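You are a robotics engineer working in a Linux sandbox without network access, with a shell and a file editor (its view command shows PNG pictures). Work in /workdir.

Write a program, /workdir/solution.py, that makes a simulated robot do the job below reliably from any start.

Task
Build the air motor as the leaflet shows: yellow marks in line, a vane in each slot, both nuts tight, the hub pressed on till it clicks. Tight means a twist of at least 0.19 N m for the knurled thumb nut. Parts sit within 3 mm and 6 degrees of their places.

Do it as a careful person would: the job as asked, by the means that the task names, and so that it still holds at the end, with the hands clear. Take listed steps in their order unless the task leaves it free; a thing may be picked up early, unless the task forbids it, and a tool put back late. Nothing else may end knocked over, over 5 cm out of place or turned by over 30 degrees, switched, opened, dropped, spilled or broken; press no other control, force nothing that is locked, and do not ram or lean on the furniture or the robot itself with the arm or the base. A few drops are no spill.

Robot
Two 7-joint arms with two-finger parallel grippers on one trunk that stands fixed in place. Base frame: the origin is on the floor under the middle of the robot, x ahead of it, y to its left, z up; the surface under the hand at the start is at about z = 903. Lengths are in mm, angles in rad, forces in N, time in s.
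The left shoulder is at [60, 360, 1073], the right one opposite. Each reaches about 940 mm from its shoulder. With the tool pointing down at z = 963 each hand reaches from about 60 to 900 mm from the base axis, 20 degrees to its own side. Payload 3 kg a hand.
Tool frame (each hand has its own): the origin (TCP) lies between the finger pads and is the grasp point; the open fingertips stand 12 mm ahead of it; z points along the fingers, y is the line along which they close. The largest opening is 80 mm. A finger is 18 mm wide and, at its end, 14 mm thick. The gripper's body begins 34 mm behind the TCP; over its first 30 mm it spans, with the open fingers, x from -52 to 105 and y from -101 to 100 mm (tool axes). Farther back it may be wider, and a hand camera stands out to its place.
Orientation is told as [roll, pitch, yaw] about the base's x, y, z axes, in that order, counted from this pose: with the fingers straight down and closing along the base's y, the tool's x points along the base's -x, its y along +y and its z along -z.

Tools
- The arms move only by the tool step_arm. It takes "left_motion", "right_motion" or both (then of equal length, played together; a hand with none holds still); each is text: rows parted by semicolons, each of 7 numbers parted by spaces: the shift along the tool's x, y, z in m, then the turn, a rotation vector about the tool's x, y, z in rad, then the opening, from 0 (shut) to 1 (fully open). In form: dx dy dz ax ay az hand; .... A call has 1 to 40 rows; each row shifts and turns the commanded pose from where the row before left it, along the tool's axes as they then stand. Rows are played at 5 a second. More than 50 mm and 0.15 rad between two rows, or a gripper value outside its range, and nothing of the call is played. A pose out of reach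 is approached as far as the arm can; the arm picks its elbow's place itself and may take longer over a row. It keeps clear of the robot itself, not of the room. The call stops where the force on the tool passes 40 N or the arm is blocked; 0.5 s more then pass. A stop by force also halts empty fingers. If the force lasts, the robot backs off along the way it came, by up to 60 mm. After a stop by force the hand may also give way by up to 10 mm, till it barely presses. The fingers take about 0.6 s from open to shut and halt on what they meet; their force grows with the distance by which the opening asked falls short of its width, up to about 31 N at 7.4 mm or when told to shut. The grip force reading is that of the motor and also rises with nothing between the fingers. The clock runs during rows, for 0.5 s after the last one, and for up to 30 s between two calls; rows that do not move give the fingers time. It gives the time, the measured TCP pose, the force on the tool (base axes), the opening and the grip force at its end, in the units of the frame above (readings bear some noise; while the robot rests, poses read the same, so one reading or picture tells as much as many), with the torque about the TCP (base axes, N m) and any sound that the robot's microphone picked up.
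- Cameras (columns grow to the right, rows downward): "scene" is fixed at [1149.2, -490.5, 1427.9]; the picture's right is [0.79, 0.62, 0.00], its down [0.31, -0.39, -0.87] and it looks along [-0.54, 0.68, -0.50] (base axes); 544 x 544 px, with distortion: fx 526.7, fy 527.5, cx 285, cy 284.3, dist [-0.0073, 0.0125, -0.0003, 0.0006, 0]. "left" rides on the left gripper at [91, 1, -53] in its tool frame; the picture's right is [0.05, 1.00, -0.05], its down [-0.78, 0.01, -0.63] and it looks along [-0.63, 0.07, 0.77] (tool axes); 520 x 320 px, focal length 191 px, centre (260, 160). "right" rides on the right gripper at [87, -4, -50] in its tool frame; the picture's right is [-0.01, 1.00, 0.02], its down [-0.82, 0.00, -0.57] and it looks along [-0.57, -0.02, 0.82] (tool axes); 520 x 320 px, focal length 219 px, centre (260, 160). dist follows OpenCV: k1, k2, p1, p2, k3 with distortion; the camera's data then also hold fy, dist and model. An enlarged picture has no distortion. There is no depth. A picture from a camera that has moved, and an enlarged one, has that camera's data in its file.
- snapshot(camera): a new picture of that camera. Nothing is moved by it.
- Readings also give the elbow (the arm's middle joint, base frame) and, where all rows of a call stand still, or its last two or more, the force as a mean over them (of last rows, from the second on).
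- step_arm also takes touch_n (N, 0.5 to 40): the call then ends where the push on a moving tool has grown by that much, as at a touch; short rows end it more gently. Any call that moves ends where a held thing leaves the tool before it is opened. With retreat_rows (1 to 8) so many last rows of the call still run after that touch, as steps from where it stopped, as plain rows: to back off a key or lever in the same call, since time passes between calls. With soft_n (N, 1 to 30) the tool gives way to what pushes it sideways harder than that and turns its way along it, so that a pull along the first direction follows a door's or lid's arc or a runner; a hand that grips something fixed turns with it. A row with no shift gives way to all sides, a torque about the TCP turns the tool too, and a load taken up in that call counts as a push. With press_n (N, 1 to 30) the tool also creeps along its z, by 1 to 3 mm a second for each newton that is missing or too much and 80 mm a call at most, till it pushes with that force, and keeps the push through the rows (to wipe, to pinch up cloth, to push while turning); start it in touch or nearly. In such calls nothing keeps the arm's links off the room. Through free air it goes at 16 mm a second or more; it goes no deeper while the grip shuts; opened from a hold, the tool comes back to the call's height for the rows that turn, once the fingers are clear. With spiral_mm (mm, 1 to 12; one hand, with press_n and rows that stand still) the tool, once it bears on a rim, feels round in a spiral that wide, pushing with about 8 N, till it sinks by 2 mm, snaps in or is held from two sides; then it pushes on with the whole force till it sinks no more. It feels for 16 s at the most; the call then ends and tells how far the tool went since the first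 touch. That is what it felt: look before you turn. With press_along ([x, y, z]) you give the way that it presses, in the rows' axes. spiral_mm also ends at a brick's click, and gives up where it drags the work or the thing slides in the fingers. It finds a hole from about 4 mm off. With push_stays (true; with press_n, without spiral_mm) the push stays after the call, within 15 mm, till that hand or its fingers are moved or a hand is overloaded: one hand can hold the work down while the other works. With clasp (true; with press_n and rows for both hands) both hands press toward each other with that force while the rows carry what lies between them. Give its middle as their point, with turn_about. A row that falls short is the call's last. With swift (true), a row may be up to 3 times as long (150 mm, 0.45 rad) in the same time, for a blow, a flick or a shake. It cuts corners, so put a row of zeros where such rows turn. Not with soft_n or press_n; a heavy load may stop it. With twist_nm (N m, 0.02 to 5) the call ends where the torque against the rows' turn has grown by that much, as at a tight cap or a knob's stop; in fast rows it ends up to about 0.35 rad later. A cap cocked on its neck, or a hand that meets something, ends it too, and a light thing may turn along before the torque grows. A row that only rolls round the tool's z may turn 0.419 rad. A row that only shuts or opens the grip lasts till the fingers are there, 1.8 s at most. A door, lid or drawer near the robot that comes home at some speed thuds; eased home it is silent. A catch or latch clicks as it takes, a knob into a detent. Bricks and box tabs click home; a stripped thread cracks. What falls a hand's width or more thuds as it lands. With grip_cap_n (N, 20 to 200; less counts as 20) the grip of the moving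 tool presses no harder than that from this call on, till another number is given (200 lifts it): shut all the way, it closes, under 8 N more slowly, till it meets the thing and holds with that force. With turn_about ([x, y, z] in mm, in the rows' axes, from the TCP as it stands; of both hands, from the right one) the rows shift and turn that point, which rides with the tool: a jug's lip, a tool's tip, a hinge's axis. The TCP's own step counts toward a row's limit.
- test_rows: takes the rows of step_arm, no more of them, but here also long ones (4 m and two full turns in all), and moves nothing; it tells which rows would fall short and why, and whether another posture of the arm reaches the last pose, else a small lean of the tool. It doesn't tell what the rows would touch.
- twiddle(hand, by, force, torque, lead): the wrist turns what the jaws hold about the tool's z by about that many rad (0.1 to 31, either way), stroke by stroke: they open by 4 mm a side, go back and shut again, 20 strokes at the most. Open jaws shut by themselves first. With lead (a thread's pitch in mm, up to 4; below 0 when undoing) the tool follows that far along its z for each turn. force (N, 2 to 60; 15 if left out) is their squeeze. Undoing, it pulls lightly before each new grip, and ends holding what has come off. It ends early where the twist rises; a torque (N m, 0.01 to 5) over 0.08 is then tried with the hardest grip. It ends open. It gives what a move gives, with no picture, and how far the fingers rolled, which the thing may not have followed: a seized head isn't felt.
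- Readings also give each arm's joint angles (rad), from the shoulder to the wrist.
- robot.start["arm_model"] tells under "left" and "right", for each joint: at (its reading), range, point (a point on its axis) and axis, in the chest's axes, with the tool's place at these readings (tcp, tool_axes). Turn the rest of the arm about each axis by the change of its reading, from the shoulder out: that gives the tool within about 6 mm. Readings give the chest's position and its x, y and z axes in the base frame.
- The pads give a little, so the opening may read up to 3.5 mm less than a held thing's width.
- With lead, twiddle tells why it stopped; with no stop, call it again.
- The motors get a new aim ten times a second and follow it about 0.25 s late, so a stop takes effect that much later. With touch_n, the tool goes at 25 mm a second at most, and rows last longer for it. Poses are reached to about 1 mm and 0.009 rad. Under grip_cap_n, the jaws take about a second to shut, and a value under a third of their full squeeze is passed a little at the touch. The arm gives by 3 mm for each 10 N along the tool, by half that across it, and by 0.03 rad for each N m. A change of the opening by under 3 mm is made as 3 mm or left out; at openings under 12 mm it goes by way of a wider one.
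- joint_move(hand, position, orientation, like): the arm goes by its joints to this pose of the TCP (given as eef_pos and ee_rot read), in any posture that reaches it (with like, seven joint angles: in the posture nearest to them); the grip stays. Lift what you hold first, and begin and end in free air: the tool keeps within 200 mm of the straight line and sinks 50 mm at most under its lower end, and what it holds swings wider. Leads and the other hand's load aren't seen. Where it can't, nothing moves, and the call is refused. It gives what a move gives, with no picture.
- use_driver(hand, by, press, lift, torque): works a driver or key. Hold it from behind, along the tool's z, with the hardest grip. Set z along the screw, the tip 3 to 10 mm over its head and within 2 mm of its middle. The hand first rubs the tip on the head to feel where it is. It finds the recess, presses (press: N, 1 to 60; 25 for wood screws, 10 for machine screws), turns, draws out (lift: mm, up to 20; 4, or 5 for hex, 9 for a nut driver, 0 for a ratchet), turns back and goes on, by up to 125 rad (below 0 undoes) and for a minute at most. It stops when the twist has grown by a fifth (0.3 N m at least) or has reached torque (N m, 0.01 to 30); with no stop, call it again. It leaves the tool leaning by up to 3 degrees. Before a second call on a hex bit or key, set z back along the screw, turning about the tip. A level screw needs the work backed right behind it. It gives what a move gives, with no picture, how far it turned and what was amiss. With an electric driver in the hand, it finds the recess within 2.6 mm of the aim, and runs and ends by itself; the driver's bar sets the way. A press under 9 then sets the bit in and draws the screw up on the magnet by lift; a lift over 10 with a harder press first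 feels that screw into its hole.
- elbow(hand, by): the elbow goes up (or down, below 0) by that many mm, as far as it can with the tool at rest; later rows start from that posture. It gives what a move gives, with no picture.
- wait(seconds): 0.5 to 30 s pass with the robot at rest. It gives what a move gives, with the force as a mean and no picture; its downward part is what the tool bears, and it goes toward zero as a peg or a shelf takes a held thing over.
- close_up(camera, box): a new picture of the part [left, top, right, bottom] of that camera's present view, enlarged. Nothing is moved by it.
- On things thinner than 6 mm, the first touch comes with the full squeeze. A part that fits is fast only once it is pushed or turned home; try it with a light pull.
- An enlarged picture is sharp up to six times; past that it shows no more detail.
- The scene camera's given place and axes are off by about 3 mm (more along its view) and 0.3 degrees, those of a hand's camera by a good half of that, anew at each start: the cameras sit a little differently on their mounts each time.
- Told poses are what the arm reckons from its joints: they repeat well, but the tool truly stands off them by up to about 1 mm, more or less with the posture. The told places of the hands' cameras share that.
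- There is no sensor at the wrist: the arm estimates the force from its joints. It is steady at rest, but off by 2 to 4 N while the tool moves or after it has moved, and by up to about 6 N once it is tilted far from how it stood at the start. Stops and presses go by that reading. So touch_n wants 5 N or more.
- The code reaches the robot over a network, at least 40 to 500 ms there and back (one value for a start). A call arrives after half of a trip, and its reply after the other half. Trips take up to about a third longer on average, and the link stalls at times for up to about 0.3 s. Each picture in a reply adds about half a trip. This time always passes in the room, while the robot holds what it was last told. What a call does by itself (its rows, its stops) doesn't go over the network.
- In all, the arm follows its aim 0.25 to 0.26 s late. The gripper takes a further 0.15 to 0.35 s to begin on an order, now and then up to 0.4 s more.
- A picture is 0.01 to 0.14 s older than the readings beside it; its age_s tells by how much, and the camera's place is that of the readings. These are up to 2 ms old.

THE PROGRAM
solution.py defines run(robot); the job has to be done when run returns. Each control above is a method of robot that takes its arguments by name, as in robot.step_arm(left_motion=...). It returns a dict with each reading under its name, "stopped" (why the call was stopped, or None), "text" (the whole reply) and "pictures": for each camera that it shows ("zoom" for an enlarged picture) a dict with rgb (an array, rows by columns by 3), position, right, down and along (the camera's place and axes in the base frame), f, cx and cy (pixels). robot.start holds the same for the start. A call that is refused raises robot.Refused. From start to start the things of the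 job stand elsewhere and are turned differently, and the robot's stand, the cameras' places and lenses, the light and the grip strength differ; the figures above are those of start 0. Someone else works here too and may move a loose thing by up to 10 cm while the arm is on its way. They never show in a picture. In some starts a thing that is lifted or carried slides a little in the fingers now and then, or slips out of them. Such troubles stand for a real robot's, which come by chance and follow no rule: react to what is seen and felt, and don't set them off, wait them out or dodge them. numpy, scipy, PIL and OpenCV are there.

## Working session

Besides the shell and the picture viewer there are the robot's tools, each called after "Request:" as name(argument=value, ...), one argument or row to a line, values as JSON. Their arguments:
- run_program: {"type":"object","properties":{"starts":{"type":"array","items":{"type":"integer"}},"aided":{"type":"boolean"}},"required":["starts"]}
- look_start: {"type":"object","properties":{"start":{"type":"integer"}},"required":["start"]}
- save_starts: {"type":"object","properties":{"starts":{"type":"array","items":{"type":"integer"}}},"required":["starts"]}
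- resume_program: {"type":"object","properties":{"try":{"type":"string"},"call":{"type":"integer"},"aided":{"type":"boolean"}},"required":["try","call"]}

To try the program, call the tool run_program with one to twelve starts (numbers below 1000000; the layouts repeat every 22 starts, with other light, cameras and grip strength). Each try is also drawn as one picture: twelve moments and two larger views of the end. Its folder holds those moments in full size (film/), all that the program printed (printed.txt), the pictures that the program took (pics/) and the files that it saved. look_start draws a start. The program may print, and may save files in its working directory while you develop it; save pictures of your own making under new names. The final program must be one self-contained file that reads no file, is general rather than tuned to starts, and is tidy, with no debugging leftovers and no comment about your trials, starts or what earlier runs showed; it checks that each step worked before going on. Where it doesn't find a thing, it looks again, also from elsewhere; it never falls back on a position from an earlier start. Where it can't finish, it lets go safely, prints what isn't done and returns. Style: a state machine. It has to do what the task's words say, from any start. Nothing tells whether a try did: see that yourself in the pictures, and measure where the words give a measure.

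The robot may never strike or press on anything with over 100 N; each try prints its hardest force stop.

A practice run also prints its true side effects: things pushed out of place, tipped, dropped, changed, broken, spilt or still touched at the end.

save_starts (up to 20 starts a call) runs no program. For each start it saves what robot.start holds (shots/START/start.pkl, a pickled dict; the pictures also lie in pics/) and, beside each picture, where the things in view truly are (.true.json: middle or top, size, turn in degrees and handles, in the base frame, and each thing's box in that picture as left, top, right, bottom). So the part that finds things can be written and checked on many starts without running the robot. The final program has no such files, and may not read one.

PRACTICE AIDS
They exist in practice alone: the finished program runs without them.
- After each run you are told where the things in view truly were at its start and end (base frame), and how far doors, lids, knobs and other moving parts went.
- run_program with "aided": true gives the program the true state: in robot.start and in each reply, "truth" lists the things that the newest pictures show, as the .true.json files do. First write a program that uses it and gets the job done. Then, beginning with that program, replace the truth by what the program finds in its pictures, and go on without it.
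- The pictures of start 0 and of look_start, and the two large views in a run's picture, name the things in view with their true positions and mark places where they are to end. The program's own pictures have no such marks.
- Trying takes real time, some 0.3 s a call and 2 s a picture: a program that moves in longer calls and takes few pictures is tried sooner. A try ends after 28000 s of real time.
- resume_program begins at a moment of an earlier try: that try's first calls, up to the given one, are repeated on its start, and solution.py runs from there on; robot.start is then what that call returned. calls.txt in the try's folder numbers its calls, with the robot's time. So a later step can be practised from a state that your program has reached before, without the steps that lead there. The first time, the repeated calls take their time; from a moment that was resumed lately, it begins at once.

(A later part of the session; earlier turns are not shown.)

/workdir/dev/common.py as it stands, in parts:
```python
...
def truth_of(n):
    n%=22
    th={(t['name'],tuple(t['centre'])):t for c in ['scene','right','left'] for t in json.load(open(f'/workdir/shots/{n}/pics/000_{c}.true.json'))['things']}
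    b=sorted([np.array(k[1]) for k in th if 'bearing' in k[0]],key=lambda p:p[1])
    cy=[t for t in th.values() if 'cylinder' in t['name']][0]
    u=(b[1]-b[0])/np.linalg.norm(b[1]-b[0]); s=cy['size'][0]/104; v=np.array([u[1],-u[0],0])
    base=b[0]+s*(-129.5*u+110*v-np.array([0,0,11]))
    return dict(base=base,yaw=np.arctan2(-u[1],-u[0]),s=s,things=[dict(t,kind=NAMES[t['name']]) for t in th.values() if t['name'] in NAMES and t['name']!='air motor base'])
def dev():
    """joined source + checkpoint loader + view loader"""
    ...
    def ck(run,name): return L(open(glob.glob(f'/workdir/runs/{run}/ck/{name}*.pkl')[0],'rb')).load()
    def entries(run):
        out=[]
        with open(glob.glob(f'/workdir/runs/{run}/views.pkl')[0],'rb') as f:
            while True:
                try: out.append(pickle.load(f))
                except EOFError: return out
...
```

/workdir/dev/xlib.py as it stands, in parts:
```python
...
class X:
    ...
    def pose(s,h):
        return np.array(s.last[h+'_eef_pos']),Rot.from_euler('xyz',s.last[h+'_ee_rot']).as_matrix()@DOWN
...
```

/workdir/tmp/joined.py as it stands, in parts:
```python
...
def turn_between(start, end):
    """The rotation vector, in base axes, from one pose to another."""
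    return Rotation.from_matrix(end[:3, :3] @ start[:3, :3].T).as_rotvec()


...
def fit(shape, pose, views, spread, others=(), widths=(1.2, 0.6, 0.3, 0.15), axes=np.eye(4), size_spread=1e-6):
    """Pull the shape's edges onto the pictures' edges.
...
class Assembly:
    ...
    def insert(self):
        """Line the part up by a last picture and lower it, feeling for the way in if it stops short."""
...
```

```bash
cd /workdir && find runs/020_*/ck -size +20M -delete; df -h /workdir | tail -1; grep -n "== grasp" runs/020_start2210/log.txt | head -1; sed -n '/== grasp/,$p' runs/020_start2210/log.txt | head -50 | cut -c1-220
```

```text
/dev/vda        252G  4.6G   77G   6% /
42:== grasp (lower bearing) call 62 cpu 84
== grasp (lower bearing) call 62 cpu 84
  #63 108s step r 15r  p[605.1  75.  959.1] F[0.3 0.8 0.1] T[-0.01  0.02  0.13] w40.9 q[ 0.47  1.59 -1.23] 
  fit005 grasp ['bearing'] sup 0.94 d[ 0.28  0.42 -0.15] r[-0.03 -0.28  0.02] at[606.37  75.58 913.04] tilt 1.4
  #65 111s step r 15r {'touch_n': 8.0} p[605.7  75.2 924.6] F[-1.1  0.1  0.2] T[ 0.12  0.1  -0.19] w40.9 q[ 0.45  1.61 -1.21] 
  left grasp 0.5
  #66 113s step r 3r  p[605.7  75.2 924.7] F[-0.9  0.2  0.5] T[ 0.11  0.11 -0.19] w25.3 q[ 0.45  1.61 -1.21] 
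  #67 115s step r 7r  p[605.3  75.3 959.2] F[-0.7 -0.6 -1.1] T[-0.08  0.17  0.04] w25.3 q[ 0.47  1.59 -1.23] 
  fit006 measure_held ['bearing'] sup 0.98 d[-0.4   0.25  0.26] r[ 1.39 -0.27  0.02] at[605.46  76.62 947.14] tilt 0.4
  fit007 measure_held ['bearing'] sup 0.98 d[-1.43  0.01  0.63] r[-2.3  -0.06 -0.02] at[605.59  76.35 947.34] tilt 0.6
  fit008 measure_held ['bearing'] sup 0.98 d[-1.47  0.26  0.17] r[ 1.39 -0.18  0.02] at[605.52  76.51 947.23] tilt 0.5
== carry (lower bearing) call 68 cpu 84
  #69 119s step r 15r  p[ 719.3 -118.   959.6] F[0.5 0.1 0.4] T[ 0.08  0.11 -0.01] w25.3 q[ 0.44  1.57 -1.78] 
  fit009 measure_held ['bearing'] sup 0.94 d[-0.46 -0.    0.32] r[-0.12 -0.31 -0.02] at[ 718.79 -116.63  947.26] tilt 0.1
  fit010 measure_held ['bearing'] sup 0.94 d[-0.46 -0.    0.32] r[-0.12 -0.31 -0.02] at[ 718.79 -116.63  947.26] tilt 0.1
== insert (lower bearing) call 70 cpu 85
  fit011 sight_motor ['base'] sup 0.69 d[-1.87  3.01  0.33] r[-0.   -0.    0.11] at[ 716.71 -113.56  949.64] tilt 0.0
  #72 120s step r 3r  p[ 717.9 -115.5  956.9] F[-0.7  0.   0.8] T[ 0.15  0.1  -0.15] w25.3 q[ 0.44  1.57 -1.78] 
  #73 122s step r 4r {'touch_n': 8.0} p[ 717.7 -114.6  948.2] F[-3.5 -0.1  3. ] T[ 0.01 -0.1   0.01] w25.3 q[ 0.44  1.58 -1.77] 
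  left insert 1.1
  #74 123s step r 2r  p[ 717.5 -115.   947.5] F[-2.6 -0.3  1.2] T[ 0.04 -0.1  -0.05] w34.4 q[ 0.44  1.58 -1.77] 
  #75 125s step r 8r  p[ 718.1 -115.2  992.6] F[ 0.1 -0.7  0. ] T[0.21 0.1  0.05] w34.4 q[ 0.46  1.54 -1.79] 
== press (lower bearing) call 75 cpu 85
  #76 128s step r 9r  p[ 718.5 -116.3  979.5] F[ 0.5  0.6 -0.3] T[ 0.04  0.04 -0.04] w16.3 q[ 0.45  1.51 -1.78] 
  #77 131s step r 12r {'touch_n': 8.0} p[ 718.9 -116.   952.4] F[ 0.1 -0.2  1.7] T[0.04 0.1  0.15] w16.3 q[ 0.44  1.53 -1.77] stopped in row 12 (right hand): touch
  #78 132s step r 6r {'touch_n': 8.0} p[ 719.1 -116.1  952. ] F[ 0.2 -0.1  2.6] T[0.   0.07 0.1 ] w16.3 q[ 0.43  1.52 -1.77] stopped in row 5 (right hand): touch
  left press 7.9
  #79 137s step r 32r {'touch_n': 30} p[ 719.5 -115.8  951.4] F[0.  1.2 4.1] T[-0.02  0.06  0.09] w16.3 q[ 0.44  1.54 -1.77] stopped in row 21 (right hand): touch
  #80 139s step r 8r  p[ 718.  -116.6  995.5] F[-0.1 -1.1 -0.1] T[ 0.25  0.14 -0.03] w16.3 q[ 0.45  1.5  -1.79] 
== check (lower bearing) call 80 cpu 85
  #81 141s step r 7r  p[ 718.9  -40.1 1021. ] F[-1.3 -1.  -0.3] T[ 0.08 -0.11  0.21] w80.0 q[ 0.46  1.26 -1.76] 
  #83 144s step r 8r  p[ 684.2 -147.4 1021.9] F[ 0.1 -0.2 -0.6] T[ 0.06  0.15 -0.02] w80.0 q[ 0.44  1.67 -1.65] 
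  fit012 sight_motor ['base'] sup 0.60 d[-1.75  2.22 -0.27] r[ 0.   -0.    0.07] at[ 716.83 -114.35  949.05] tilt 0.0
  fit013 check ['bearing'] sup 0.47 d[ 0.97 -0.49 -0.21] r[ 0.83 -2.91 -0.23] at[ 716.81 -113.85  931.77] tilt 3.0
CHECK lower bearing sup 0.47 paint 1.00 [-0.23  0.45  3.78] tilt 3.0
== press (lower bearing) call 84 cpu 86
  #85 146s step r 7r  p[ 718.7 -116.1  978. ] F[-1.8 -1.   0.9] T[ 0.06 -0.16  0.  ] w16.6 q[ 0.44  1.51 -1.79] 
  #86 149s step r 12r {'touch_n': 8.0} p[ 719.9 -116.2  951.9] F[ 0.4 -1.6  1.3] T[ 0.15  0.08 -0.06] w16.6 q[ 0.43  1.52 -1.78] stopped in row 12 (right hand): touch
  #87 151s step r 6r {'touch_n': 8.0} p[ 719.5 -116.3  951.9] F[ 0.6 -1.1  1. ] T[ 0.1   0.11 -0.12] w16.6 q[ 0.43  1.53 -1.78] stopped in row 6 (right hand): touch
  left press 7.8
  #88 156s step r 32r {'touch_n': 31} p[ 720.3 -116.3  951.4] F[ 1.2 -0.7  2.8] T[ 0.06 -0.03 -0.04] w16.8 q[ 0.43  1.54 -1.78] stopped in row 21 (right hand): touch
  #89 158s step r 8r  p[ 718.5 -116.8  995.6] F[ 0.2 -1.3 -1. ] T[ 0.12  0.01 -0.02] w16.6 q[ 0.44  1.49 -1.8 ] 
== check (lower bearing) call 89 cpu 86
  #90 160s step r 7r  p[ 718.6  -40.4 1021.2] F[-0.7  0.1 -1. ] T[0.   0.01 0.11] w80.0 q[ 0.46  1.26 -1.76] 
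  #92 163s step r 8r  p[ 684.2 -147.2 1020.9] F[-0.7 -0.8  1.1] T[-0.04  0.01 -0.01] w80.0 q[ 0.43  1.68 -1.66] 
  fit014 sight_motor ['base'] sup 0.61 d[-1.73  2.32 -0.1 ] r[ 0. -0.  0.] at[ 716.85 -114.25  949.21] tilt 0.0
  fit015 check ['bearing'] sup 0.51 d[ 1.01 -0.72  0.66] r[ 1.13 -2.47 -0.32] at[ 716.86 -113.97  931.8 ] tilt 2.7
CHECK lower bearing sup 0.51 paint 1.00 [-0.16  0.21  3.66] tilt 2.7
== press (lower bearing) call 93 cpu 87
  #94 165s step r 7r  p[ 718.8 -116.6  977.9] F[ 1.1 -1.8  0.3] T[0.11 0.22 0.07] w15.8 q[ 0.43  1.5  -1.79] 
  #95 168s step r 12r {'touch_n': 8.0} p[ 719.3 -116.5  952. ] F[-0.6 -0.3  0.4] T[0.09 0.03 0.03] w15.6 q[ 0.42  1.52 -1.78] stopped in row 12 (right hand): touch
```

```bash
cd /workdir && for n in 2210 2201 2206 2209; do grep -E "calibrate|find_base \[|fit... sight_motor" runs/020_start$n/log.txt | head -6| cut -c1-170; echo; done; sed -n '/== find_base/,/== survey/p' runs/020_start2210/log.txt | cut -c1-150; python3 tmp/mont.py tmp/m.png 1 0.9 runs/020_start2210/fits/003.jpg runs/020_start2210/fits/012.jpg runs/020_start2210/fits/013.jpg; cat tmp/mont.py
```

```text
  fit001 calibrate [] sup 0.75 d[-0.3  -0.16  0.08] r[ 0.12 -0.   -0.08] at[ 519.41  193.62 1289.29] tilt 179.8
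  fit002 calibrate [] sup 0.83 d[-0.08 -0.1   0.38] r[ 0.02 -0.   -0.01] at[ 515.81 -188.43 1294.18] tilt 180.0
  fit003 find_base ['base'] sup 0.73 d[ 1.5  -0.5  -3.05] r[ 0.   -0.    0.23] at[ 718.59 -116.57  948.28] tilt 0.0 size 1.0218
  fit011 sight_motor ['base'] sup 0.69 d[-1.87  3.01  0.33] r[-0.   -0.    0.11] at[ 716.71 -113.56  949.64] tilt 0.0
  fit012 sight_motor ['base'] sup 0.60 d[-1.75  2.22 -0.27] r[ 0.   -0.    0.07] at[ 716.83 -114.35  949.05] tilt 0.0
  fit014 sight_motor ['base'] sup 0.61 d[-1.73  2.32 -0.1 ] r[ 0. -0.  0.] at[ 716.85 -114.25  949.21] tilt 0.0

  fit001 calibrate [] sup 0.77 d[-0.11 -0.36 -0.04] r[-0.02 -0.    0.02] at[ 519.47  192.79 1289.62] tilt 179.9
  fit002 calibrate [] sup 0.74 d[-0.29 -0.24  0.31] r[ 0.03 -0.   -0.02] at[ 518.04 -190.83 1291.76] tilt 179.9
  fit003 find_base ['base'] sup 0.67 d[-0.31  0.26 -0.19] r[ 0.   -0.   -0.14] at[ 710.47 -234.51  952.3 ] tilt 0.0
  fit011 sight_motor ['base'] sup 0.67 d[-1.51 -0.19 -1.15] r[-0.    0.    0.02] at[ 708.96 -234.7   951.15] tilt 0.0
  fit012 sight_motor ['base'] sup 0.78 d[-0.72 -0.2  -1.67] r[-0.  -0.   0.1] at[ 709.75 -234.71  950.64] tilt 0.0
  fit021 sight_motor ['base'] sup 0.66 d[-1.36 -0.21 -0.73] r[-0.   -0.   -0.39] at[ 709.1  -234.72  951.57] tilt 0.0

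  fit001 calibrate [] sup 0.86 d[ 0.03 -0.03 -0.38] r[ 0.07 -0.02 -0.05] at[ 518.21  193.07 1291.78] tilt 179.9
  fit002 calibrate [] sup 0.81 d[ 0.32 -0.31 -0.03] r[ 0.02 -0.02 -0.02] at[ 521.2  -189.43 1291.43] tilt 180.0
  fit003 find_base ['base'] sup 0.71 d[-0.18 -0.04  0.4 ] r[0.   0.   0.06] at[ 732.09 -225.34  953.27] tilt 0.0 size 1.0034
  fit011 sight_motor ['base'] sup 0.76 d[ 0.24  0.12 -0.01] r[ 0.    0.   -0.02] at[ 732.33 -225.23  953.43] tilt 0.0
  fit012 sight_motor ['base'] sup 0.78 d[ 0.71  0.2  -0.36] r[-0.    0.    0.08] at[ 732.8  -225.14  953.08] tilt 0.0
  fit021 sight_motor ['base'] sup 0.77 d[ 0.28  0.36 -0.09] r[-0.   -0.   -0.18] at[ 732.37 -224.99  953.34] tilt 0.0

  fit001 calibrate [] sup 0.82 d[ 0.04 -0.31  0.25] r[-0.01 -0.    0.  ] at[ 517.83  191.55 1287.23] tilt 180.0
  fit002 calibrate [] sup 0.77 d[ 0.31 -0.27 -0.25] r[-0.06 -0.01  0.03] at[ 520.49 -191.96 1287.42] tilt 179.9
  fit003 find_base ['base'] sup 0.86 d[-0.79  0.26  0.83] r[ 0.   -0.    0.06] at[731.03 159.99 955.71] tilt 0.0 size 1.0002
  fit011 sight_motor ['base'] sup 0.81 d[-0.06 -0.27  0.14] r[-0.    0.    0.01] at[730.98 159.73 955.86] tilt 0.0
  fit012 sight_motor ['base'] sup 0.88 d[ 0.09 -0.02  0.32] r[0.   0.   0.02] at[731.13 159.97 956.05] tilt 0.0
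  fit021 sight_motor ['base'] sup 0.84 d[-0.36 -0.27  0.03] r[-0.    0.    0.12] at[730.67 159.73 955.75] tilt 0.0

== find_base (lower bearing) call 4 cpu 1
  #5 6s step l 3r  p[ 519.7  190.7 1290.1] F[-1.1 -1.4 -0.3] T[ 0.21 -0.23  0.  ] w80.0 q[0.14 1.72 0.33] 
  #6 7s step r 3r  p[ 520.1 -190.  1290.3] F[-1.7 -0.3 -0.5] T[ 0.02 -0.1   0.03] w80.0 q[0.18 1.71 0.33] 
  #9 14s step r 14r  p[ 400.2 -450.3 1290.4] F[-0.4 -0.5  0. ] T[0.09 0.16 0.01] w80.0 q[-0.15  2.08 -0.15] 
  #10 19s step l 22r  p[ 599.3 -150.7 1074.7] F[ 0.2  0.8 -1.4] T[ 0.09 -0.12 -0.01] w80.0 q[ 0.39  1.06 -0.97] 
  #12 24s step l 19r  p[ 682.6  -95.3 1074.8] F[-1.6 -0.7 -0.1] T[ 0.03 -0.2   0.  ] w80.0 q[0.17 0.67 0.14] 
  #14 27s step l 11r  p[ 721.     8.6 1075. ] F[-0.9 -1.4 -0.9] T[ 0.23 -0.15 -0.1 ] w80.0 q[0.02 1.   1.02] 
  fit003 find_base ['base'] sup 0.73 d[ 1.5  -0.5  -3.05] r[ 0.   -0.    0.23] at[ 718.59 -116.57  948.28] tilt 0.0 size 1.0218
== survey (lower bearing) call 15 cpu 5
import sys,cv2,numpy as np
def mont(files,out,cols=3,scale=1.0,label=True):
    ims=[cv2.imread(f) if isinstance(f,str) else f for f in files]
    if scale!=1: ims=[cv2.resize(i,None,fx=scale,fy=scale,interpolation=cv2.INTER_CUBIC if scale>1 else cv2.INTER_AREA) for i in ims]
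    h=max(i.shape[0] for i in ims);w=max(i.shape[1] for i in ims)
    rows=(len(ims)+cols-1)//cols
    M=np.zeros((rows*h,cols*w,3),np.uint8)
    for k,i in enumerate(ims):
        i=i.copy()
        if label and isinstance(files[k],str):
            t=files[k].split('/')[-1][:-4]
            cv2.putText(i,t,(3,14),0,0.45,(0,0,0),3);cv2.putText(i,t,(3,14),0,0.45,(0,255,255),1)
        M[k//cols*h:k//cols*h+i.shape[0],k%cols*w:k%cols*w+i.shape[1]]=i
    cv2.imwrite(out,M)
if __name__=='__main__':
    mont(sys.argv[4:],sys.argv[1],int(sys.argv[2]),float(sys.argv[3]))
```

View /workdir/tmp/m.png

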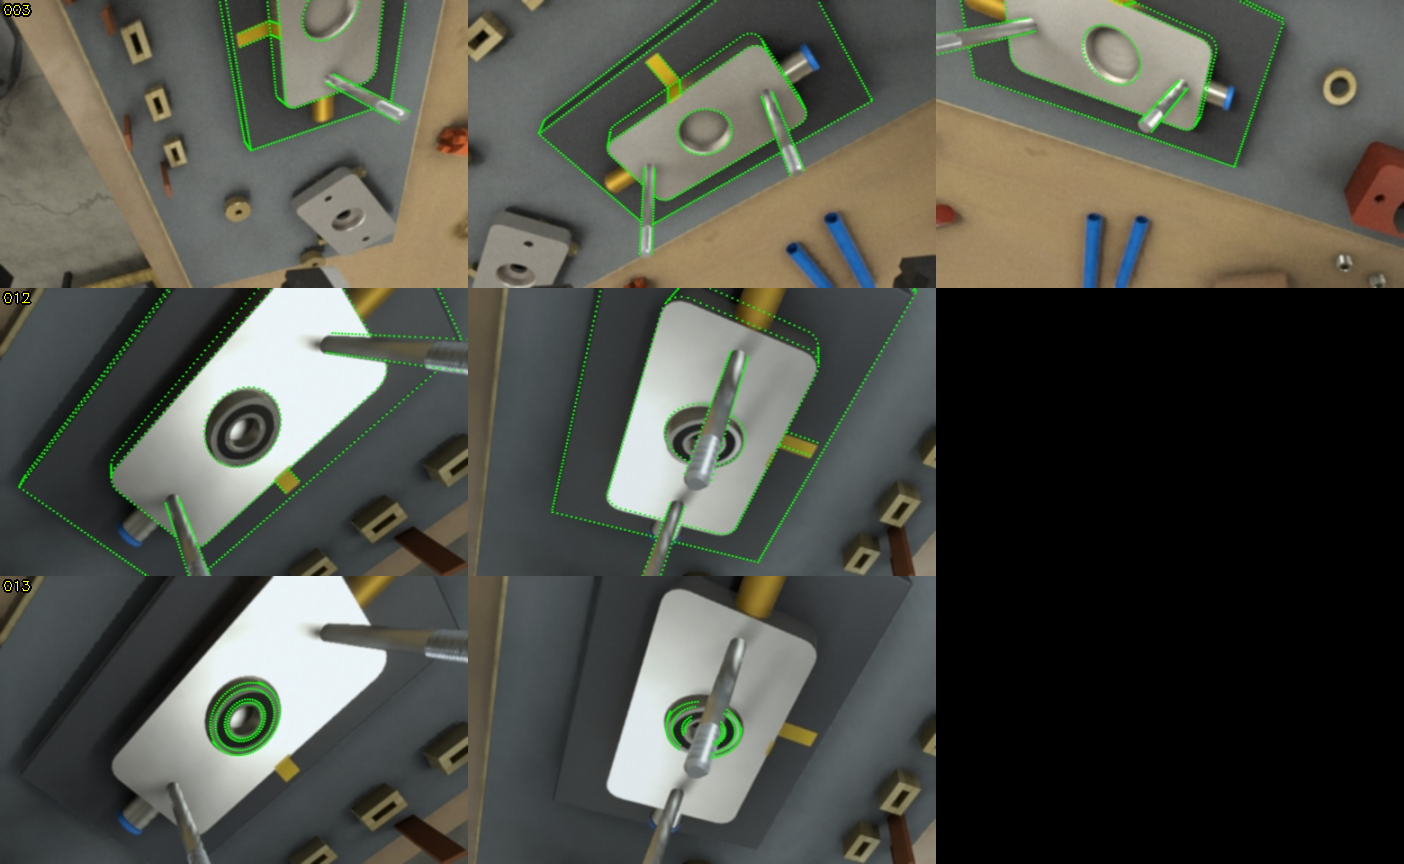

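```bash
cd /workdir && cat > tmp/t1.py <<'EOF'
import sys; sys.path.insert(0,'/workdir/dev')
from common import *
globals().update(dev())
for n in (2210,2201,2206,2209):
    run=f'020_start{n}'; j=ck(run,'*_survey'); b=j.bench; T=truth_of(n)
    print(n,'size',b.size,T['s'],b.base.pose[:3,3],T['base'])
    es=[e for e in entries(run) if e['state']=='FIND_BASE'][2:]
    for a in j.arms: print(a.name,a.mount[:3,3],a.mount[:3,2],a.focal)
    for e in es:
        f=fit(b.base.shape,b.base.pose,[mkview(e)],(3,3,3,0.01,0.01,0.02))
        print(e['hand'],round(e['f']),f.support,(f.pose-b.base.pose)[:3,3],np.degrees(turn_between(b.base.pose,f.pose)))
EOF
python3 tmp/t1.py; sed -n '/== insert (vane 1)/,/== survey/p' runs/020_start2201/log.txt | head -24 | cut -c1-200
```

```text
2210 size 0.9777174912853218 0.9615384615384616 [ 718.59 -116.57  900.92] [ 717.38 -113.36  903.42]
left [ 92.15  -3.82 -52.77] [-0.62 -0.04  0.78] 228.3
right [ 90.3   6.6 -55.2] [-0.54  0.07  0.84] 216.3
left 328 0.8286576514138951 [-0.41  0.23 -0.44] [-0.02 -0.    0.14]
left 479 0.7570548557001764 [0.12 0.08 0.01] [-0.04 -0.09  0.21]
left 350 0.7852903510279305 [ 0.27 -0.22  0.12] [ 0.02 -0.16  0.15]
2201 size 0.9530212420614542 0.9519230769230769 [ 710.47 -234.51  905.13] [ 708.91 -234.19  904.53]
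left [ 90.59   1.28 -53.38] [-0.49 -0.    0.87] 238.8
right [ 86.88   5.36 -51.71] [-0.49 -0.07  0.87] 196.0
left 367 0.7566306849244238 [0.33 0.49 0.05] [ 0.   -0.3   0.13]
left 476 0.7140792130682803 [-0.9   0.27  0.63] [0.09 0.12 0.2 ]
left 366 0.7024917843087144 [ 0.05 -0.21  0.53] [-0.18 -0.15  0.06]
2206 size 0.9638425330925243 0.9615384615384616 [ 732.09 -225.34  905.72] [ 731.71 -224.61  905.42]
left [ 93.   -4.7 -53.1] [-0.57 -0.04  0.82] 231.7
right [ 89.2   -0.72 -54.6 ] [-0.51  0.01  0.86] 218.1
left 347 0.8268739090925107 [-0.04  0.62  0.63] [ 0.35  0.11 -0.01]
left 480 0.7518100695324689 [ 1.39 -0.94 -1.08] [-0.08 -0.    0.16]
left 364 0.723275183796878 [ 0.65  0.13 -1.85] [-0.34 -0.13 -0.39]
2209 size 0.9958874580522121 1.0 [731.03 159.99 906.42] [730.47 159.53 907.  ]
left [ 90.4  -3.3 -48.5] [-0.5  -0.02  0.87] 214.4
right [ 93.2  -3.5 -53.6] [-0.59  0.06  0.81] 194.7
left 354 0.9086880160414669 [-0.33 -0.31  0.76] [-0.06  0.1   0.05]
left 468 0.8986767960458293 [ 0.27 -0.04 -0.18] [-0.09 -0.02 -0.04]
left 361 0.8391234092944143 [-0.99  0.72  1.19] [0.31 0.37 0.29]
== insert (vane 1) call 153 cpu 97
  fit048 sight_rotor ['rotor'] sup 0.65 d[ 0.15 -0.4  -0.13] r[-0.02 -0.24  0.3 ] at[ 709.81 -234.11  965.7 ] tilt 0.2
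  #155 323s step r 3r  p[ 727.4 -233.8 1052.8] F[-1.2  1.3  0.8] T[-0.04 -0.04  0.02] w2.9 q[0.33 1.55 0.31] 
  #156 329s step r 26r {'touch_n': 8.0} p[ 727.2 -234.3  987.7] F[-1.6  0.6 -0.3] T[ 0.25 -0.18 -0.07] w2.9 q[0.31 1.63 0.33] 
  left insert -0.3
  #157 331s step r 2r  p[ 727.2 -234.4  987.8] F[-1.5  0.4 -0.3] T[ 0.26 -0.18 -0.08] w13.0 q[0.31 1.63 0.33] 
  #158 333s step r 8r  p[ 727.  -234.3 1033.3] F[-1.5  0.4 -2.1] T[ 0.02 -0.15 -0.13] w13.0 q[0.32 1.58 0.31] 
== check (vane 1) call 158 cpu 97
  #159 335s step r 6r  p[ 764.  -301.3 1061.9] F[-1.2  1.2 -0.6] T[-0.17 -0.21  0.  ] w80.0 q[0.25 1.36 0.41] 
  #161 338s step r 8r  p[ 728.  -189.  1062.7] F[ 0.1  1.1 -0.9] T[-0.17 -0.29 -0.09] w80.0 q[0.29 1.46 0.59] 
  fit049 sight_motor ['cylinder'] sup 0.84 d[-0.87 -0.19 -1.51] r[-0.   -0.    0.12] at[ 709.6  -234.7   953.03] tilt 0.0
  fit050 check ['vane'] sup 0.00 d[0. 0. 0.] r[0. 0. 0.] at[ 723.47 -235.98  950.51] tilt 0.2
Setback in CHECK: the part is not in its place
== recover (vane 1) call 162 cpu 98
  #163 340s step r 6r  p[ 728.1 -189.2 1097.1] F[-1.4  0.6 -0.8] T[-0.08 -0.35 -0.18] w80.0 q[0.29 1.39 0.58] 
== survey (vane 1) call 163 cpu 98
== insert (vane 1) call 193 cpu 115
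  fit058 sight_rotor ['rotor'] sup 0.72 d[ 0.07  0.28 -0.14] r[-0.05 -0.17 -0.25] at[ 709.73 -234.23  965.69] tilt 0.2
  #195 400s step r 3r  p[ 728.1 -234.6 1052.6] F[-0.9  1.3  0.1] T[-0.14 -0.1  -0.11] w2.9 q[0.14 1.52 0.25] 
  #196 405s step r 27r {'touch_n': 8.0} p[ 727.7 -234.5 1013.3] F[ 0.   0.1 -0.4] T[-0.01 -0.1   0.02] w2.9 q[0.14 1.58 0.26] stopped in row 20 (right hand): touch
  #197 406s step r 18r {'touch_n': 8.0} p[ 727.8 -234.5 1013.2] F[-1.1 -0.5  0. ] T[-0.01 -0.11 -0.14] w2.9 q[0.14 1.58 0.26] stopped in row 5 (right hand): touch
  left insert 25.6
  #198 424s step r 6r {'press_n': 10, 'press_along': [-0.01, 0.01, 1.0], 'spiral_mm': 3} p[ 725.9 -233.3 1012.3] F[-0.2 -1.3  7.4] T[-0.12 -0.29 -0.06] w2.9 q[0.13 1.59 0.28] the right tool went since
  #199 425s step r 10r {'touch_n': 8.0} p[ 725.7 -232.9 1012.5] F[-0.6  0.7  1.3] T[-0.12 -0.28 -0.07] w3.2 q[0.13 1.59 0.26] stopped in row 4 (right hand): touch
```

```bash
cd /workdir && sed -n '/== inspect (cylinder)/,/== inspect (vane 1)/p' runs/020_start2209/log.txt | grep -vE "^  left|step.*[0-9]r  p" | cut -c1-190 | head -70
```

```text
== inspect (cylinder) call 107 cpu 92
  found cylinder 2s 0.83 [664. 392. 927.] t0
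  fit024 INSPECT cylinder 0.83
== plan (cylinder) call 111 cpu 94
  plan 0.5s left cost 4.10 grip 0.00 at[ 1.91  0.   40.17] z[-0.38  0.   -0.92] pick 2.97 z[-0.01  0.46 -0.89] x[0.54 0.75 0.38]
== grasp (cylinder) call 111 cpu 95
  fit025 grasp ['cylinder'] sup 0.84 d[ 0.1   0.16 -0.05] r[ 0.03 -0.03  0.1 ] at[663.61 392.15 926.63] tilt 0.0
  #114 230s step l 15r {'touch_n': 8.0} p[663.7 390.3 947.1] F[0.1 1.7 1.1] T[-0.21  0.09  0.01] w71.7 q[ 0.39  1.94 -1.63] 
  fit026 measure_held ['cylinder'] sup 0.94 d[-0.    0.5   0.91] r[-1.87  1.82 -0.67] at[658.44 394.29 954.21] tilt 15.5
  fit027 measure_held ['cylinder'] sup 0.34 d[ 1.04  0.35 -0.03] r[ 1.41 -3.94  0.46] at[661.12 395.17 962.06] tilt 16.3
  fit028 measure_held ['cylinder'] sup 0.46 d[ 1.03 -0.21  0.1 ] r[ 4.92 -4.71 -2.98] at[663.81 393.36 960.14] tilt 4.8
== carry (cylinder) call 117 cpu 95
Setback in CARRY: as the part is held, it cannot be brought to its place
== recover (cylinder) call 117 cpu 95
== carry (cylinder) call 118 cpu 95
Setback in CARRY: as the part is held, it cannot be brought to its place
== recover (cylinder) call 118 cpu 95
  #121 248s step l 28r {'touch_n': 8.0} p[663.2 389.6 966.7] F[ 0.4  0.9 -3.7] T[-0.07 -0.12  0.08] w55.7 q[ 0.41  1.93 -1.65] stopped in row 22 (left hand): touch
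  #122 250s step l 14r {'touch_n': 8.0} p[662.5 388.9 961.1] F[ 0.4 -0.1 -1.7] T[ 0.   -0.13 -0.05] w55.7 q[ 0.41  1.94 -1.64] stopped in row 7 (left hand): touch
  #123 252s step l 10r {'touch_n': 8.0} p[662.8 389.6 961.1] F[ 0.1 -0.4 -1.9] T[-0.02 -0.18 -0.04] w55.7 q[ 0.41  1.94 -1.64] stopped in row 4 (left hand): touch
== inspect (cylinder) call 125 cpu 95
  found cylinder 2s 0.87 [654. 399. 927.] t0
  fit029 INSPECT cylinder 0.87
== plan (cylinder) call 129 cpu 98
  plan 0.5s left cost 5.32 grip 0.20 at[ 4.    0.   42.48] z[-0.5   0.   -0.87] pick 2.97 z[ 0.    0.56 -0.83] x[0.43 0.75 0.5 ]
== grasp (cylinder) call 129 cpu 98
  fit030 grasp ['cylinder'] sup 0.87 d[ 0.03  0.1  -0.08] r[-0.03  0.01 -0.05] at[653.62 399.44 926.64] tilt 0.2
  #132 277s step l 15r {'touch_n': 8.0} p[653.6 395.  949.4] F[-1.3  1.1 -0.1] T[-0.05 -0.34 -0.21] w71.7 q[ 0.36  1.97 -1.42] 
  fit031 measure_held ['cylinder'] sup 0.92 d[-0.38  0.66  0.71] r[-3.01  0.51 -0.24] at[649.11 400.25 954.69] tilt 18.4
  fit032 measure_held ['cylinder'] sup 0.18 d[0.33 0.02 0.09] r[0.94 0.19 0.14] at[650.86 401.65 961.79] tilt 14.9
  fit033 measure_held ['cylinder'] sup 0.24 d[ 0.15 -0.12  0.35] r[ 1.06 -0.05 -2.01] at[654.13 400.35 960.31] tilt 0.5
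== carry (cylinder) call 135 cpu 98
Setback in CARRY: as the part is held, it cannot be brought to its place
== recover (cylinder) call 135 cpu 99
== carry (cylinder) call 136 cpu 99
Setback in CARRY: as the part is held, it cannot be brought to its place
== recover (cylinder) call 136 cpu 99
Setback in RECOVER: the left arm was stopped in row 7 (left hand): the held thing left the tool; the commanded pose is now the measured one
== recover (cylinder) call 138 cpu 99
== survey (cylinder) call 140 cpu 99
  found cylinder 5s 0.81 [556. 400. 927.] t0 | 0.25 [553. 368. 963.] t87 | 0.13 [583. 434. 928.] t87
  found plate 2s 0.30 [676. 559. 907.] t12 | 0.23 [590. 213. 916.] t8 | 0.21 [623. 506. 905.] t10
  found bearing 2s 0.80 [574. 326. 918.] t2 | 0.48 [666. 283. 912.] t14 | 0.41 [576. 328. 909.] t11 | 0.35 [593. 258. 913.] t8 | 0.25 [703. 578. 905.] t15 | 0.24 [509. 532. 905.] t7
  found hub 3s 0.65 [773. 288. 919.] t91 | 0.24 [549. 426. 908.] t80 | 0.14 [542. 345. 917.] t91 | 0.10 [538. 429. 910.] t11 | 0.09 [786. 290. 906.] t94 | 0.06 [524. 395. 919.] t14
  found vane 1s 0.59 [509. 527. 915.] t9 | 0.47 [685. 440. 910.] t32 | 0.43 [656. 436. 923.] t12 | 0.42 [767. 277. 927.] t7 | 0.42 [681. 441. 922.] t26 | 0.41 [695. 441. 924.] t29
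  found nut 3s 0.44 [811. 339. 906.] t56 | 0.37 [534. 305. 920.] t86 | 0.37 [666. 280. 914.] t35 | 0.36 [537. 295. 920.] t87 | 0.36 [593. 259. 915.] t14 | 0.35 [532. 314. 918.] t87
== inspect (cylinder) call 158 cpu 117
  found cylinder 2s 0.88 [556. 400. 926.] t0
  fit034 INSPECT cylinder 0.88
== plan (cylinder) call 162 cpu 120
  plan 0.4s None
  plan 0.7s left cost 3.96 grip 0.20 at[-5.66  0.   41.21] z[ 0.71 -0.   -0.71] pick 1.87 z[ 0.19  0.68 -0.71] x[0.2  0.68 0.71]
  plan 0.7s None
  plan 0.2s None
== grasp (cylinder) call 162 cpu 122
  fit035 grasp ['cylinder'] sup 0.87 d[0.24 0.07 0.03] r[ 0.03 -0.01 -0.02] at[556.28 399.64 926.46] tilt 0.1
  #165 357s step l 14r {'touch_n': 8.0} p[554.8 394.5 948. ] F[-0.3 -0.2  1.3] T[ 0.07 -0.18 -0.19] w72.0 q[ 0.45  2.42 -0.89] 
  fit036 measure_held ['cylinder'] sup 0.90 d[ 0.08  0.04 -0.3 ] r[ 0.48 -1.29  0.08] at[557.18 398.96 962.32] tilt 1.3
  fit037 measure_held ['cylinder'] sup 0.85 d[-0.24 -0.04 -0.58] r[ 0.14 -0.11  0.09] at[557.21 399.38 961.45] tilt 0.3
  fit038 measure_held ['cylinder'] sup 0.85 d[ 0.14 -0.01 -0.53] r[ 0.36  0.07 -0.02] at[557.19 399.38 961.46] tilt 0.4
== carry (cylinder) call 168 cpu 122
  fit039 measure_held ['cylinder'] sup 0.91 d[ 0.07 -0.   -0.03] r[-0.37 -0.76 -0.18] at[653.5  362.6  945.92] tilt 4.8
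  fit040 measure_held ['cylinder'] sup 0.92 d[-0.77  0.03 -0.49] r[-0.36 -4.14 -0.19] at[653.63 362.7  945.56] tilt 4.2
== set_down (cylinder) call 170 cpu 123
  #171 369s step l 9r {'touch_n': 8.0} p[650.5 358.9 947.6] F[ 1.4  0.6 -1.4] T[-0.08  0.02 -0.1 ] w55.7 q[ 0.35  2.25 -0.99] 
== inspect (cylinder) call 173 cpu 123
  found cylinder 3s 0.85 [655. 363. 927.] t0
  fit041 INSPECT cylinder 0.85
== plan (cylinder) call 177 cpu 127
  plan 0.6s left cost 2.48 grip 0.00 at[-1.29  0.   40.38] z[ 0.26  0.   -0.97] pick 1.58 z[ 0.08  0.28 -0.96] x[-0.68 -0.68 -0.26]
```

```bash
cd /workdir && R=runs/020_start2209; python3 tmp/mont.py tmp/m.png 3 0.9 $R/fits/025.jpg $R/fits/026.jpg $R/fits/030.jpg $R/fits/031.jpg $R/fits/036.jpg $R/fits/039.jpg; grep -E "#11[3-7] |#13[1-8] " $R/log.txt | cut -c1-200
```

```text
  #114 230s step l 15r {'touch_n': 8.0} p[663.7 390.3 947.1] F[0.1 1.7 1.1] T[-0.21  0.09  0.01] w71.7 q[ 0.39  1.94 -1.63] 
  #115 232s step l 4r  p[663.7 389.9 948.3] F[-1.7  2.2  3. ] T[-0.21 -0.04  0.03] w59.1 q[ 0.39  1.94 -1.63] 
  #116 234s step l 7r  p[663.6 389.9 981.5] F[ 0.6  1.3 -5.3] T[ 0.03 -0.14 -0.1 ] w56.0 q[ 0.4   1.93 -1.67] 
  #132 277s step l 15r {'touch_n': 8.0} p[653.6 395.  949.4] F[-1.3  1.1 -0.1] T[-0.05 -0.34 -0.21] w71.7 q[ 0.36  1.97 -1.42] 
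  #133 278s step l 4r  p[653.4 394.6 949.8] F[-2.7  2.   2.5] T[-0.05 -0.43 -0.25] w58.8 q[ 0.36  1.98 -1.42] 
  #134 281s step l 7r  p[653.7 395.1 983.7] F[ 0.   3.  -4.4] T[-0.46  0.05 -0.14] w55.7 q[ 0.37  1.96 -1.48] 
  #136 283s step l 6r  p[ 653.4  394.6 1019.4] F[-1.6  1.9 -4.6] T[-0.14 -0.2  -0.21] w55.7 q[ 0.38  1.93 -1.53] 
  #137 285s step l 6r  p[ 654.   395.1 1053.7] F[-0.8  1.4 -4.5] T[-0.05 -0.26 -0.15] w55.7 q[ 0.38  1.9  -1.58] 
  #138 288s step l 20r  p[ 654.   395.2 1238.5] F[0.2 1.9 0.4] T[-0.02 -0.15  0.02] w0.0 q[ 0.39  1.55 -1.83] heard: thud / stopped in row 7 (left hand): the held thing left the tool; the commanded po
```

View /workdir/tmp/m.png

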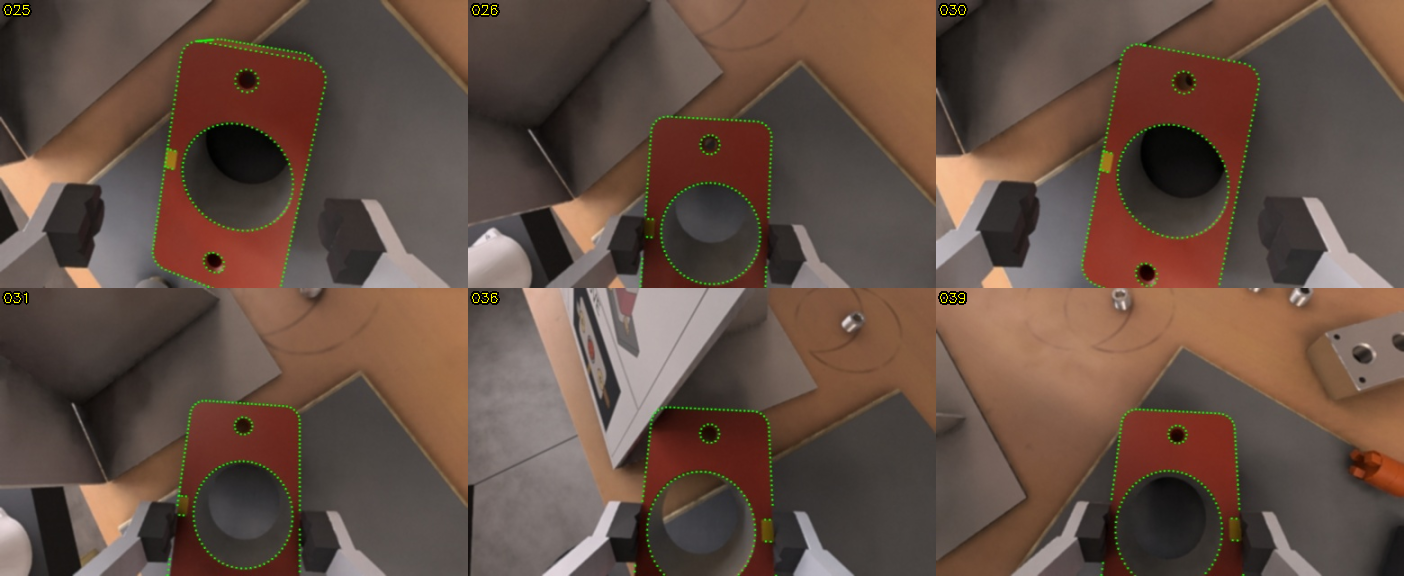

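```bash
cd /workdir && sed -n '/== inspect (vane 3)/,$p' runs/020_start2209/log.txt | grep -E "^==|found vane|Setback|plan|limit|check" | cut -c1-175 | head -90; grep -B2 -E "^  #.*limit" runs/020_start2209/log.txt | cut -c1-160
```

```text
== inspect (vane 3) call 247 cpu 142
  found vane 0s 0.86 [592. 191. 926.] t0
== plan (vane 3) call 251 cpu 144
== turn_rotor (vane 3) call 251 cpu 144
== plan (vane 3) call 256 cpu 145
  plan 1.8s left cost 0.49 grip 0.20 at[ 3.49  0.   43.86] z[ 0.  0. -1.] pick 0.21 z[-0.  0. -1.] x[0.04 1.   0.  ]
== grasp (vane 3) call 256 cpu 147
== carry (vane 3) call 262 cpu 147
== insert (vane 3) call 264 cpu 149
== check (vane 3) call 269 cpu 149
  fit083 check ['vane'] sup 0.35 d[-0.03  0.13 -0.21] r[-0.08 -0.03 -0.08] at[745.44 164.26 959.15] tilt 0.1
Setback in CHECK: the part is not in its place
== recover (vane 3) call 273 cpu 151
== survey (vane 3) call 274 cpu 151
  found vane 4s 0.85 [627. 165. 926.] t4 | 0.66 [837.  88. 916.] t86 | 0.59 [821. 184. 900.] t86 | 0.58 [813. 193. 908.] t81 | 0.51 [838. 142. 899.] t89 | 0.49 [814. 208. 901.
== inspect (vane 3) call 292 cpu 169
  found vane 1s 0.93 [628. 164. 926.] t0
== plan (vane 3) call 296 cpu 171
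  plan 1.0s left cost 1.87 grip 0.00 at[ 3.49  0.   41.86] z[ 0.  0. -1.] pick 1.84 z[ 0.19  0.09 -0.98] x[-0.41  0.91 -0.  ]
== grasp (vane 3) call 296 cpu 172
== carry (vane 3) call 302 cpu 172
== insert (vane 3) call 304 cpu 173
Setback in INSERT: the part did not go in
== recover (vane 3) call 311 cpu 173
== inspect (vane 3) call 317 cpu 173
  found vane 0s 0.61 [634. 164. 915.] t64
== plan (vane 3) call 321 cpu 175
  plan 1.1s None
  plan 1.0s left cost 3.98 grip 2.00 at[ 0.    4.26 37.42] z[-0.   -0.61 -0.79] pick 0.74 z[ 0.41  0.16 -0.9 ] x[-0.87 -0.23 -0.44]
  plan 1.1s left cost 3.99 grip 2.00 at[ 0.    4.26 37.42] z[-0.   -0.61 -0.79] pick 0.74 z[ 0.41  0.16 -0.9 ] x[-0.87 -0.23 -0.44]
  plan 1.5s left cost 4.00 grip 2.00 at[ 0.    4.26 37.42] z[-0.   -0.61 -0.79] pick 0.74 z[ 0.41  0.16 -0.9 ] x[-0.87 -0.23 -0.44]
== grasp (vane 3) call 321 cpu 180
Setback in GRASP: the fingers met something on their way down
== recover (vane 3) call 325 cpu 180
== inspect (vane 3) call 326 cpu 180
  found vane 1s 0.52 [848.  84. 909.] t90
== inspect (vane 3) call 330 cpu 182
  found vane 0s 0.08 [820. 185. 900.] t90
== survey (vane 3) call 334 cpu 184
  found vane 4s 0.68 [952. 188. 899.] t88 | 0.58 [778. 318. 915.] t81 | 0.56 [774. 340. 912.] t90 | 0.53 [782. 331. 900.] t89 | 0.51 [919. 179. 910.] t6 | 0.45 [844.  87. 911.
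== inspect (vane 3) call 352 cpu 202
  found vane 0s 0.00 [951. 192. 895.] t89
== survey (vane 3) call 356 cpu 204
  found vane 4s 0.58 [963. 106. 899.] t89 | 0.56 [1024.  121.  902.] t79 | 0.53 [852.  85. 898.] t83 | 0.51 [986. 194. 896.] t90 | 0.50 [846. 107. 900.] t89 | 0.49 [892. 210. 
== inspect (vane 3) call 374 cpu 220
  #376 860s step l 3r  p[432.3 605.  975.9] F[-1.6  2.7  1.4] T[-0.07 -0.01 -0.16] w80.1 q[-0.14  2.71  1.5 ] stopped in row 3 (left hand): the force on the tool passed its li
Setback in INSPECT: the left arm was stopped in row 3 (left hand): the force on the tool passed its limit at 45 N (the readings are from after the stop); the commanded pose is
== recover (vane 3) call 376 cpu 220
== inspect (vane 3) call 377 cpu 220
  #382 876s step l 35r  p[457.2 570.4 998.1] F[-0.3  0.8  1.2] T[ 0.02  0.07 -0.16] w79.8 q[-0.65  2.77 -0.83] stopped in row 35 (left hand): the force on the tool passed its 
Setback in INSPECT: the left arm was stopped in row 35 (left hand): the force on the tool passed its limit at 41 N (the readings are from after the stop); the commanded pose i
== recover (vane 3) call 382 cpu 221
== inspect (vane 3) call 383 cpu 221
  found vane 0s 0.07 [518. 517. 901.] t86
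== survey (vane 3) call 389 cpu 223
  found vane 2s 0.61 [611. 419. 902.] t89 | 0.54 [599. 416. 902.] t90 | 0.49 [586. 413. 902.] t90 | 0.46 [625. 425. 913.] t4 | 0.42 [667. 436. 915.] t3 | 0.42 [567. 408. 902.]
== inspect (vane 3) call 408 cpu 235
  found vane 0s 0.12 [617. 417. 926.] t7
== survey (vane 3) call 412 cpu 237
  found vane 3s 0.70 [611. 420. 898.] t90 | 0.49 [765. 387. 910.] t89 | 0.45 [610. 419. 924.] t4 | 0.42 [759. 288. 930.] t85 | 0.42 [564. 408. 908.] t90 | 0.36 [753. 434. 911.
== inspect (vane 3) call 430 cpu 252
  found vane 0s 0.04 [960. 110. 901.] t89
== survey (vane 3) call 434 cpu 253
  found vane 4s 0.61 [901. 230. 913.] t9 | 0.59 [875. 227. 917.] t11 | 0.57 [938. 235. 905.] t90 | 0.56 [920. 234. 917.] t6 | 0.53 [968. 190. 895.] t89 | 0.47 [932. 236. 918.]
== inspect (vane 3) call 453 cpu 267
== survey (vane 3) call 453 cpu 267
  found vane 7s 0.70 [612. 478. 899.] t88 | 0.64 [628. 163. 917.] t74 | 0.61 [674. 435. 908.] t90 | 0.60 [722. 447. 907.] t89 | 0.59 [692. 439. 908.] t88 | 0.53 [586. 412. 907
== inspect (vane 3) call 496 cpu 302
  found vane 0s 0.01 [615. 478. 892.] t90
== survey (vane 3) call 500 cpu 302
  found vane 2s 0.65 [699. 442. 907.] t89 | 0.61 [712. 445. 906.] t89 | 0.61 [621. 421. 906.] t87 | 0.61 [604. 417. 905.] t88 | 0.61 [444. 549. 913.] t2 | 0.59 [593. 414. 906.
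== inspect (vane 3) call 518 cpu 313
  found vane 0s 0.62 [702. 439. 912.] t88
== plan (vane 3) call 522 cpu 314
  plan 0.3s None
  plan 0.3s None
  plan 0.3s None
  plan 0.5s None
  plan 0.3s None
  plan 0.3s None
  plan 0.3s None
  plan 0.3s None
  plan 0.3s None
  plan 0.3s None
Setback in PLAN: no hand can take the part
== recover (vane 3) call 522 cpu 318
== inspect (vane 3) call 523 cpu 318
  found vane 0s 0.88 [630. 163. 917.] t63
== plan (vane 3) call 527 cpu 319
  plan 0.3s None
== inspect (vane 3) call 374 cpu 220
  #375 858s step l 40r  p[ 414.6  589.8 1018.1] F[-1.   1.4 -0.1] T[-0.16 -0.13  0.  ] w80.1 q[-0.1   2.74  1.68] 
  #376 860s step l 3r  p[432.3 605.  975.9] F[-1.6  2.7  1.4] T[-0.07 -0.01 -0.16] w80.1 q[-0.14  2.71  1.5 ] stopped in row 3 (left hand): the force on the too
--
  #379 867s step l 2r  p[433.8 603.8 967.6] F[-7.2  0.9 16.1] T[ 0.62 -0.52  0.04] w79.5 q[-0.15  2.69  1.51] 
  #380 868s step l 2r  p[434.7 603.5 966.7] F[-6.7  3.1 15.9] T[ 0.59 -0.31  0.19] w80.1 q[-0.15  2.69  1.5 ] 
  #382 876s step l 35r  p[457.2 570.4 998.1] F[-0.3  0.8  1.2] T[ 0.02  0.07 -0.16] w79.8 q[-0.65  2.77 -0.83] stopped in row 35 (left hand): the force on the t
```

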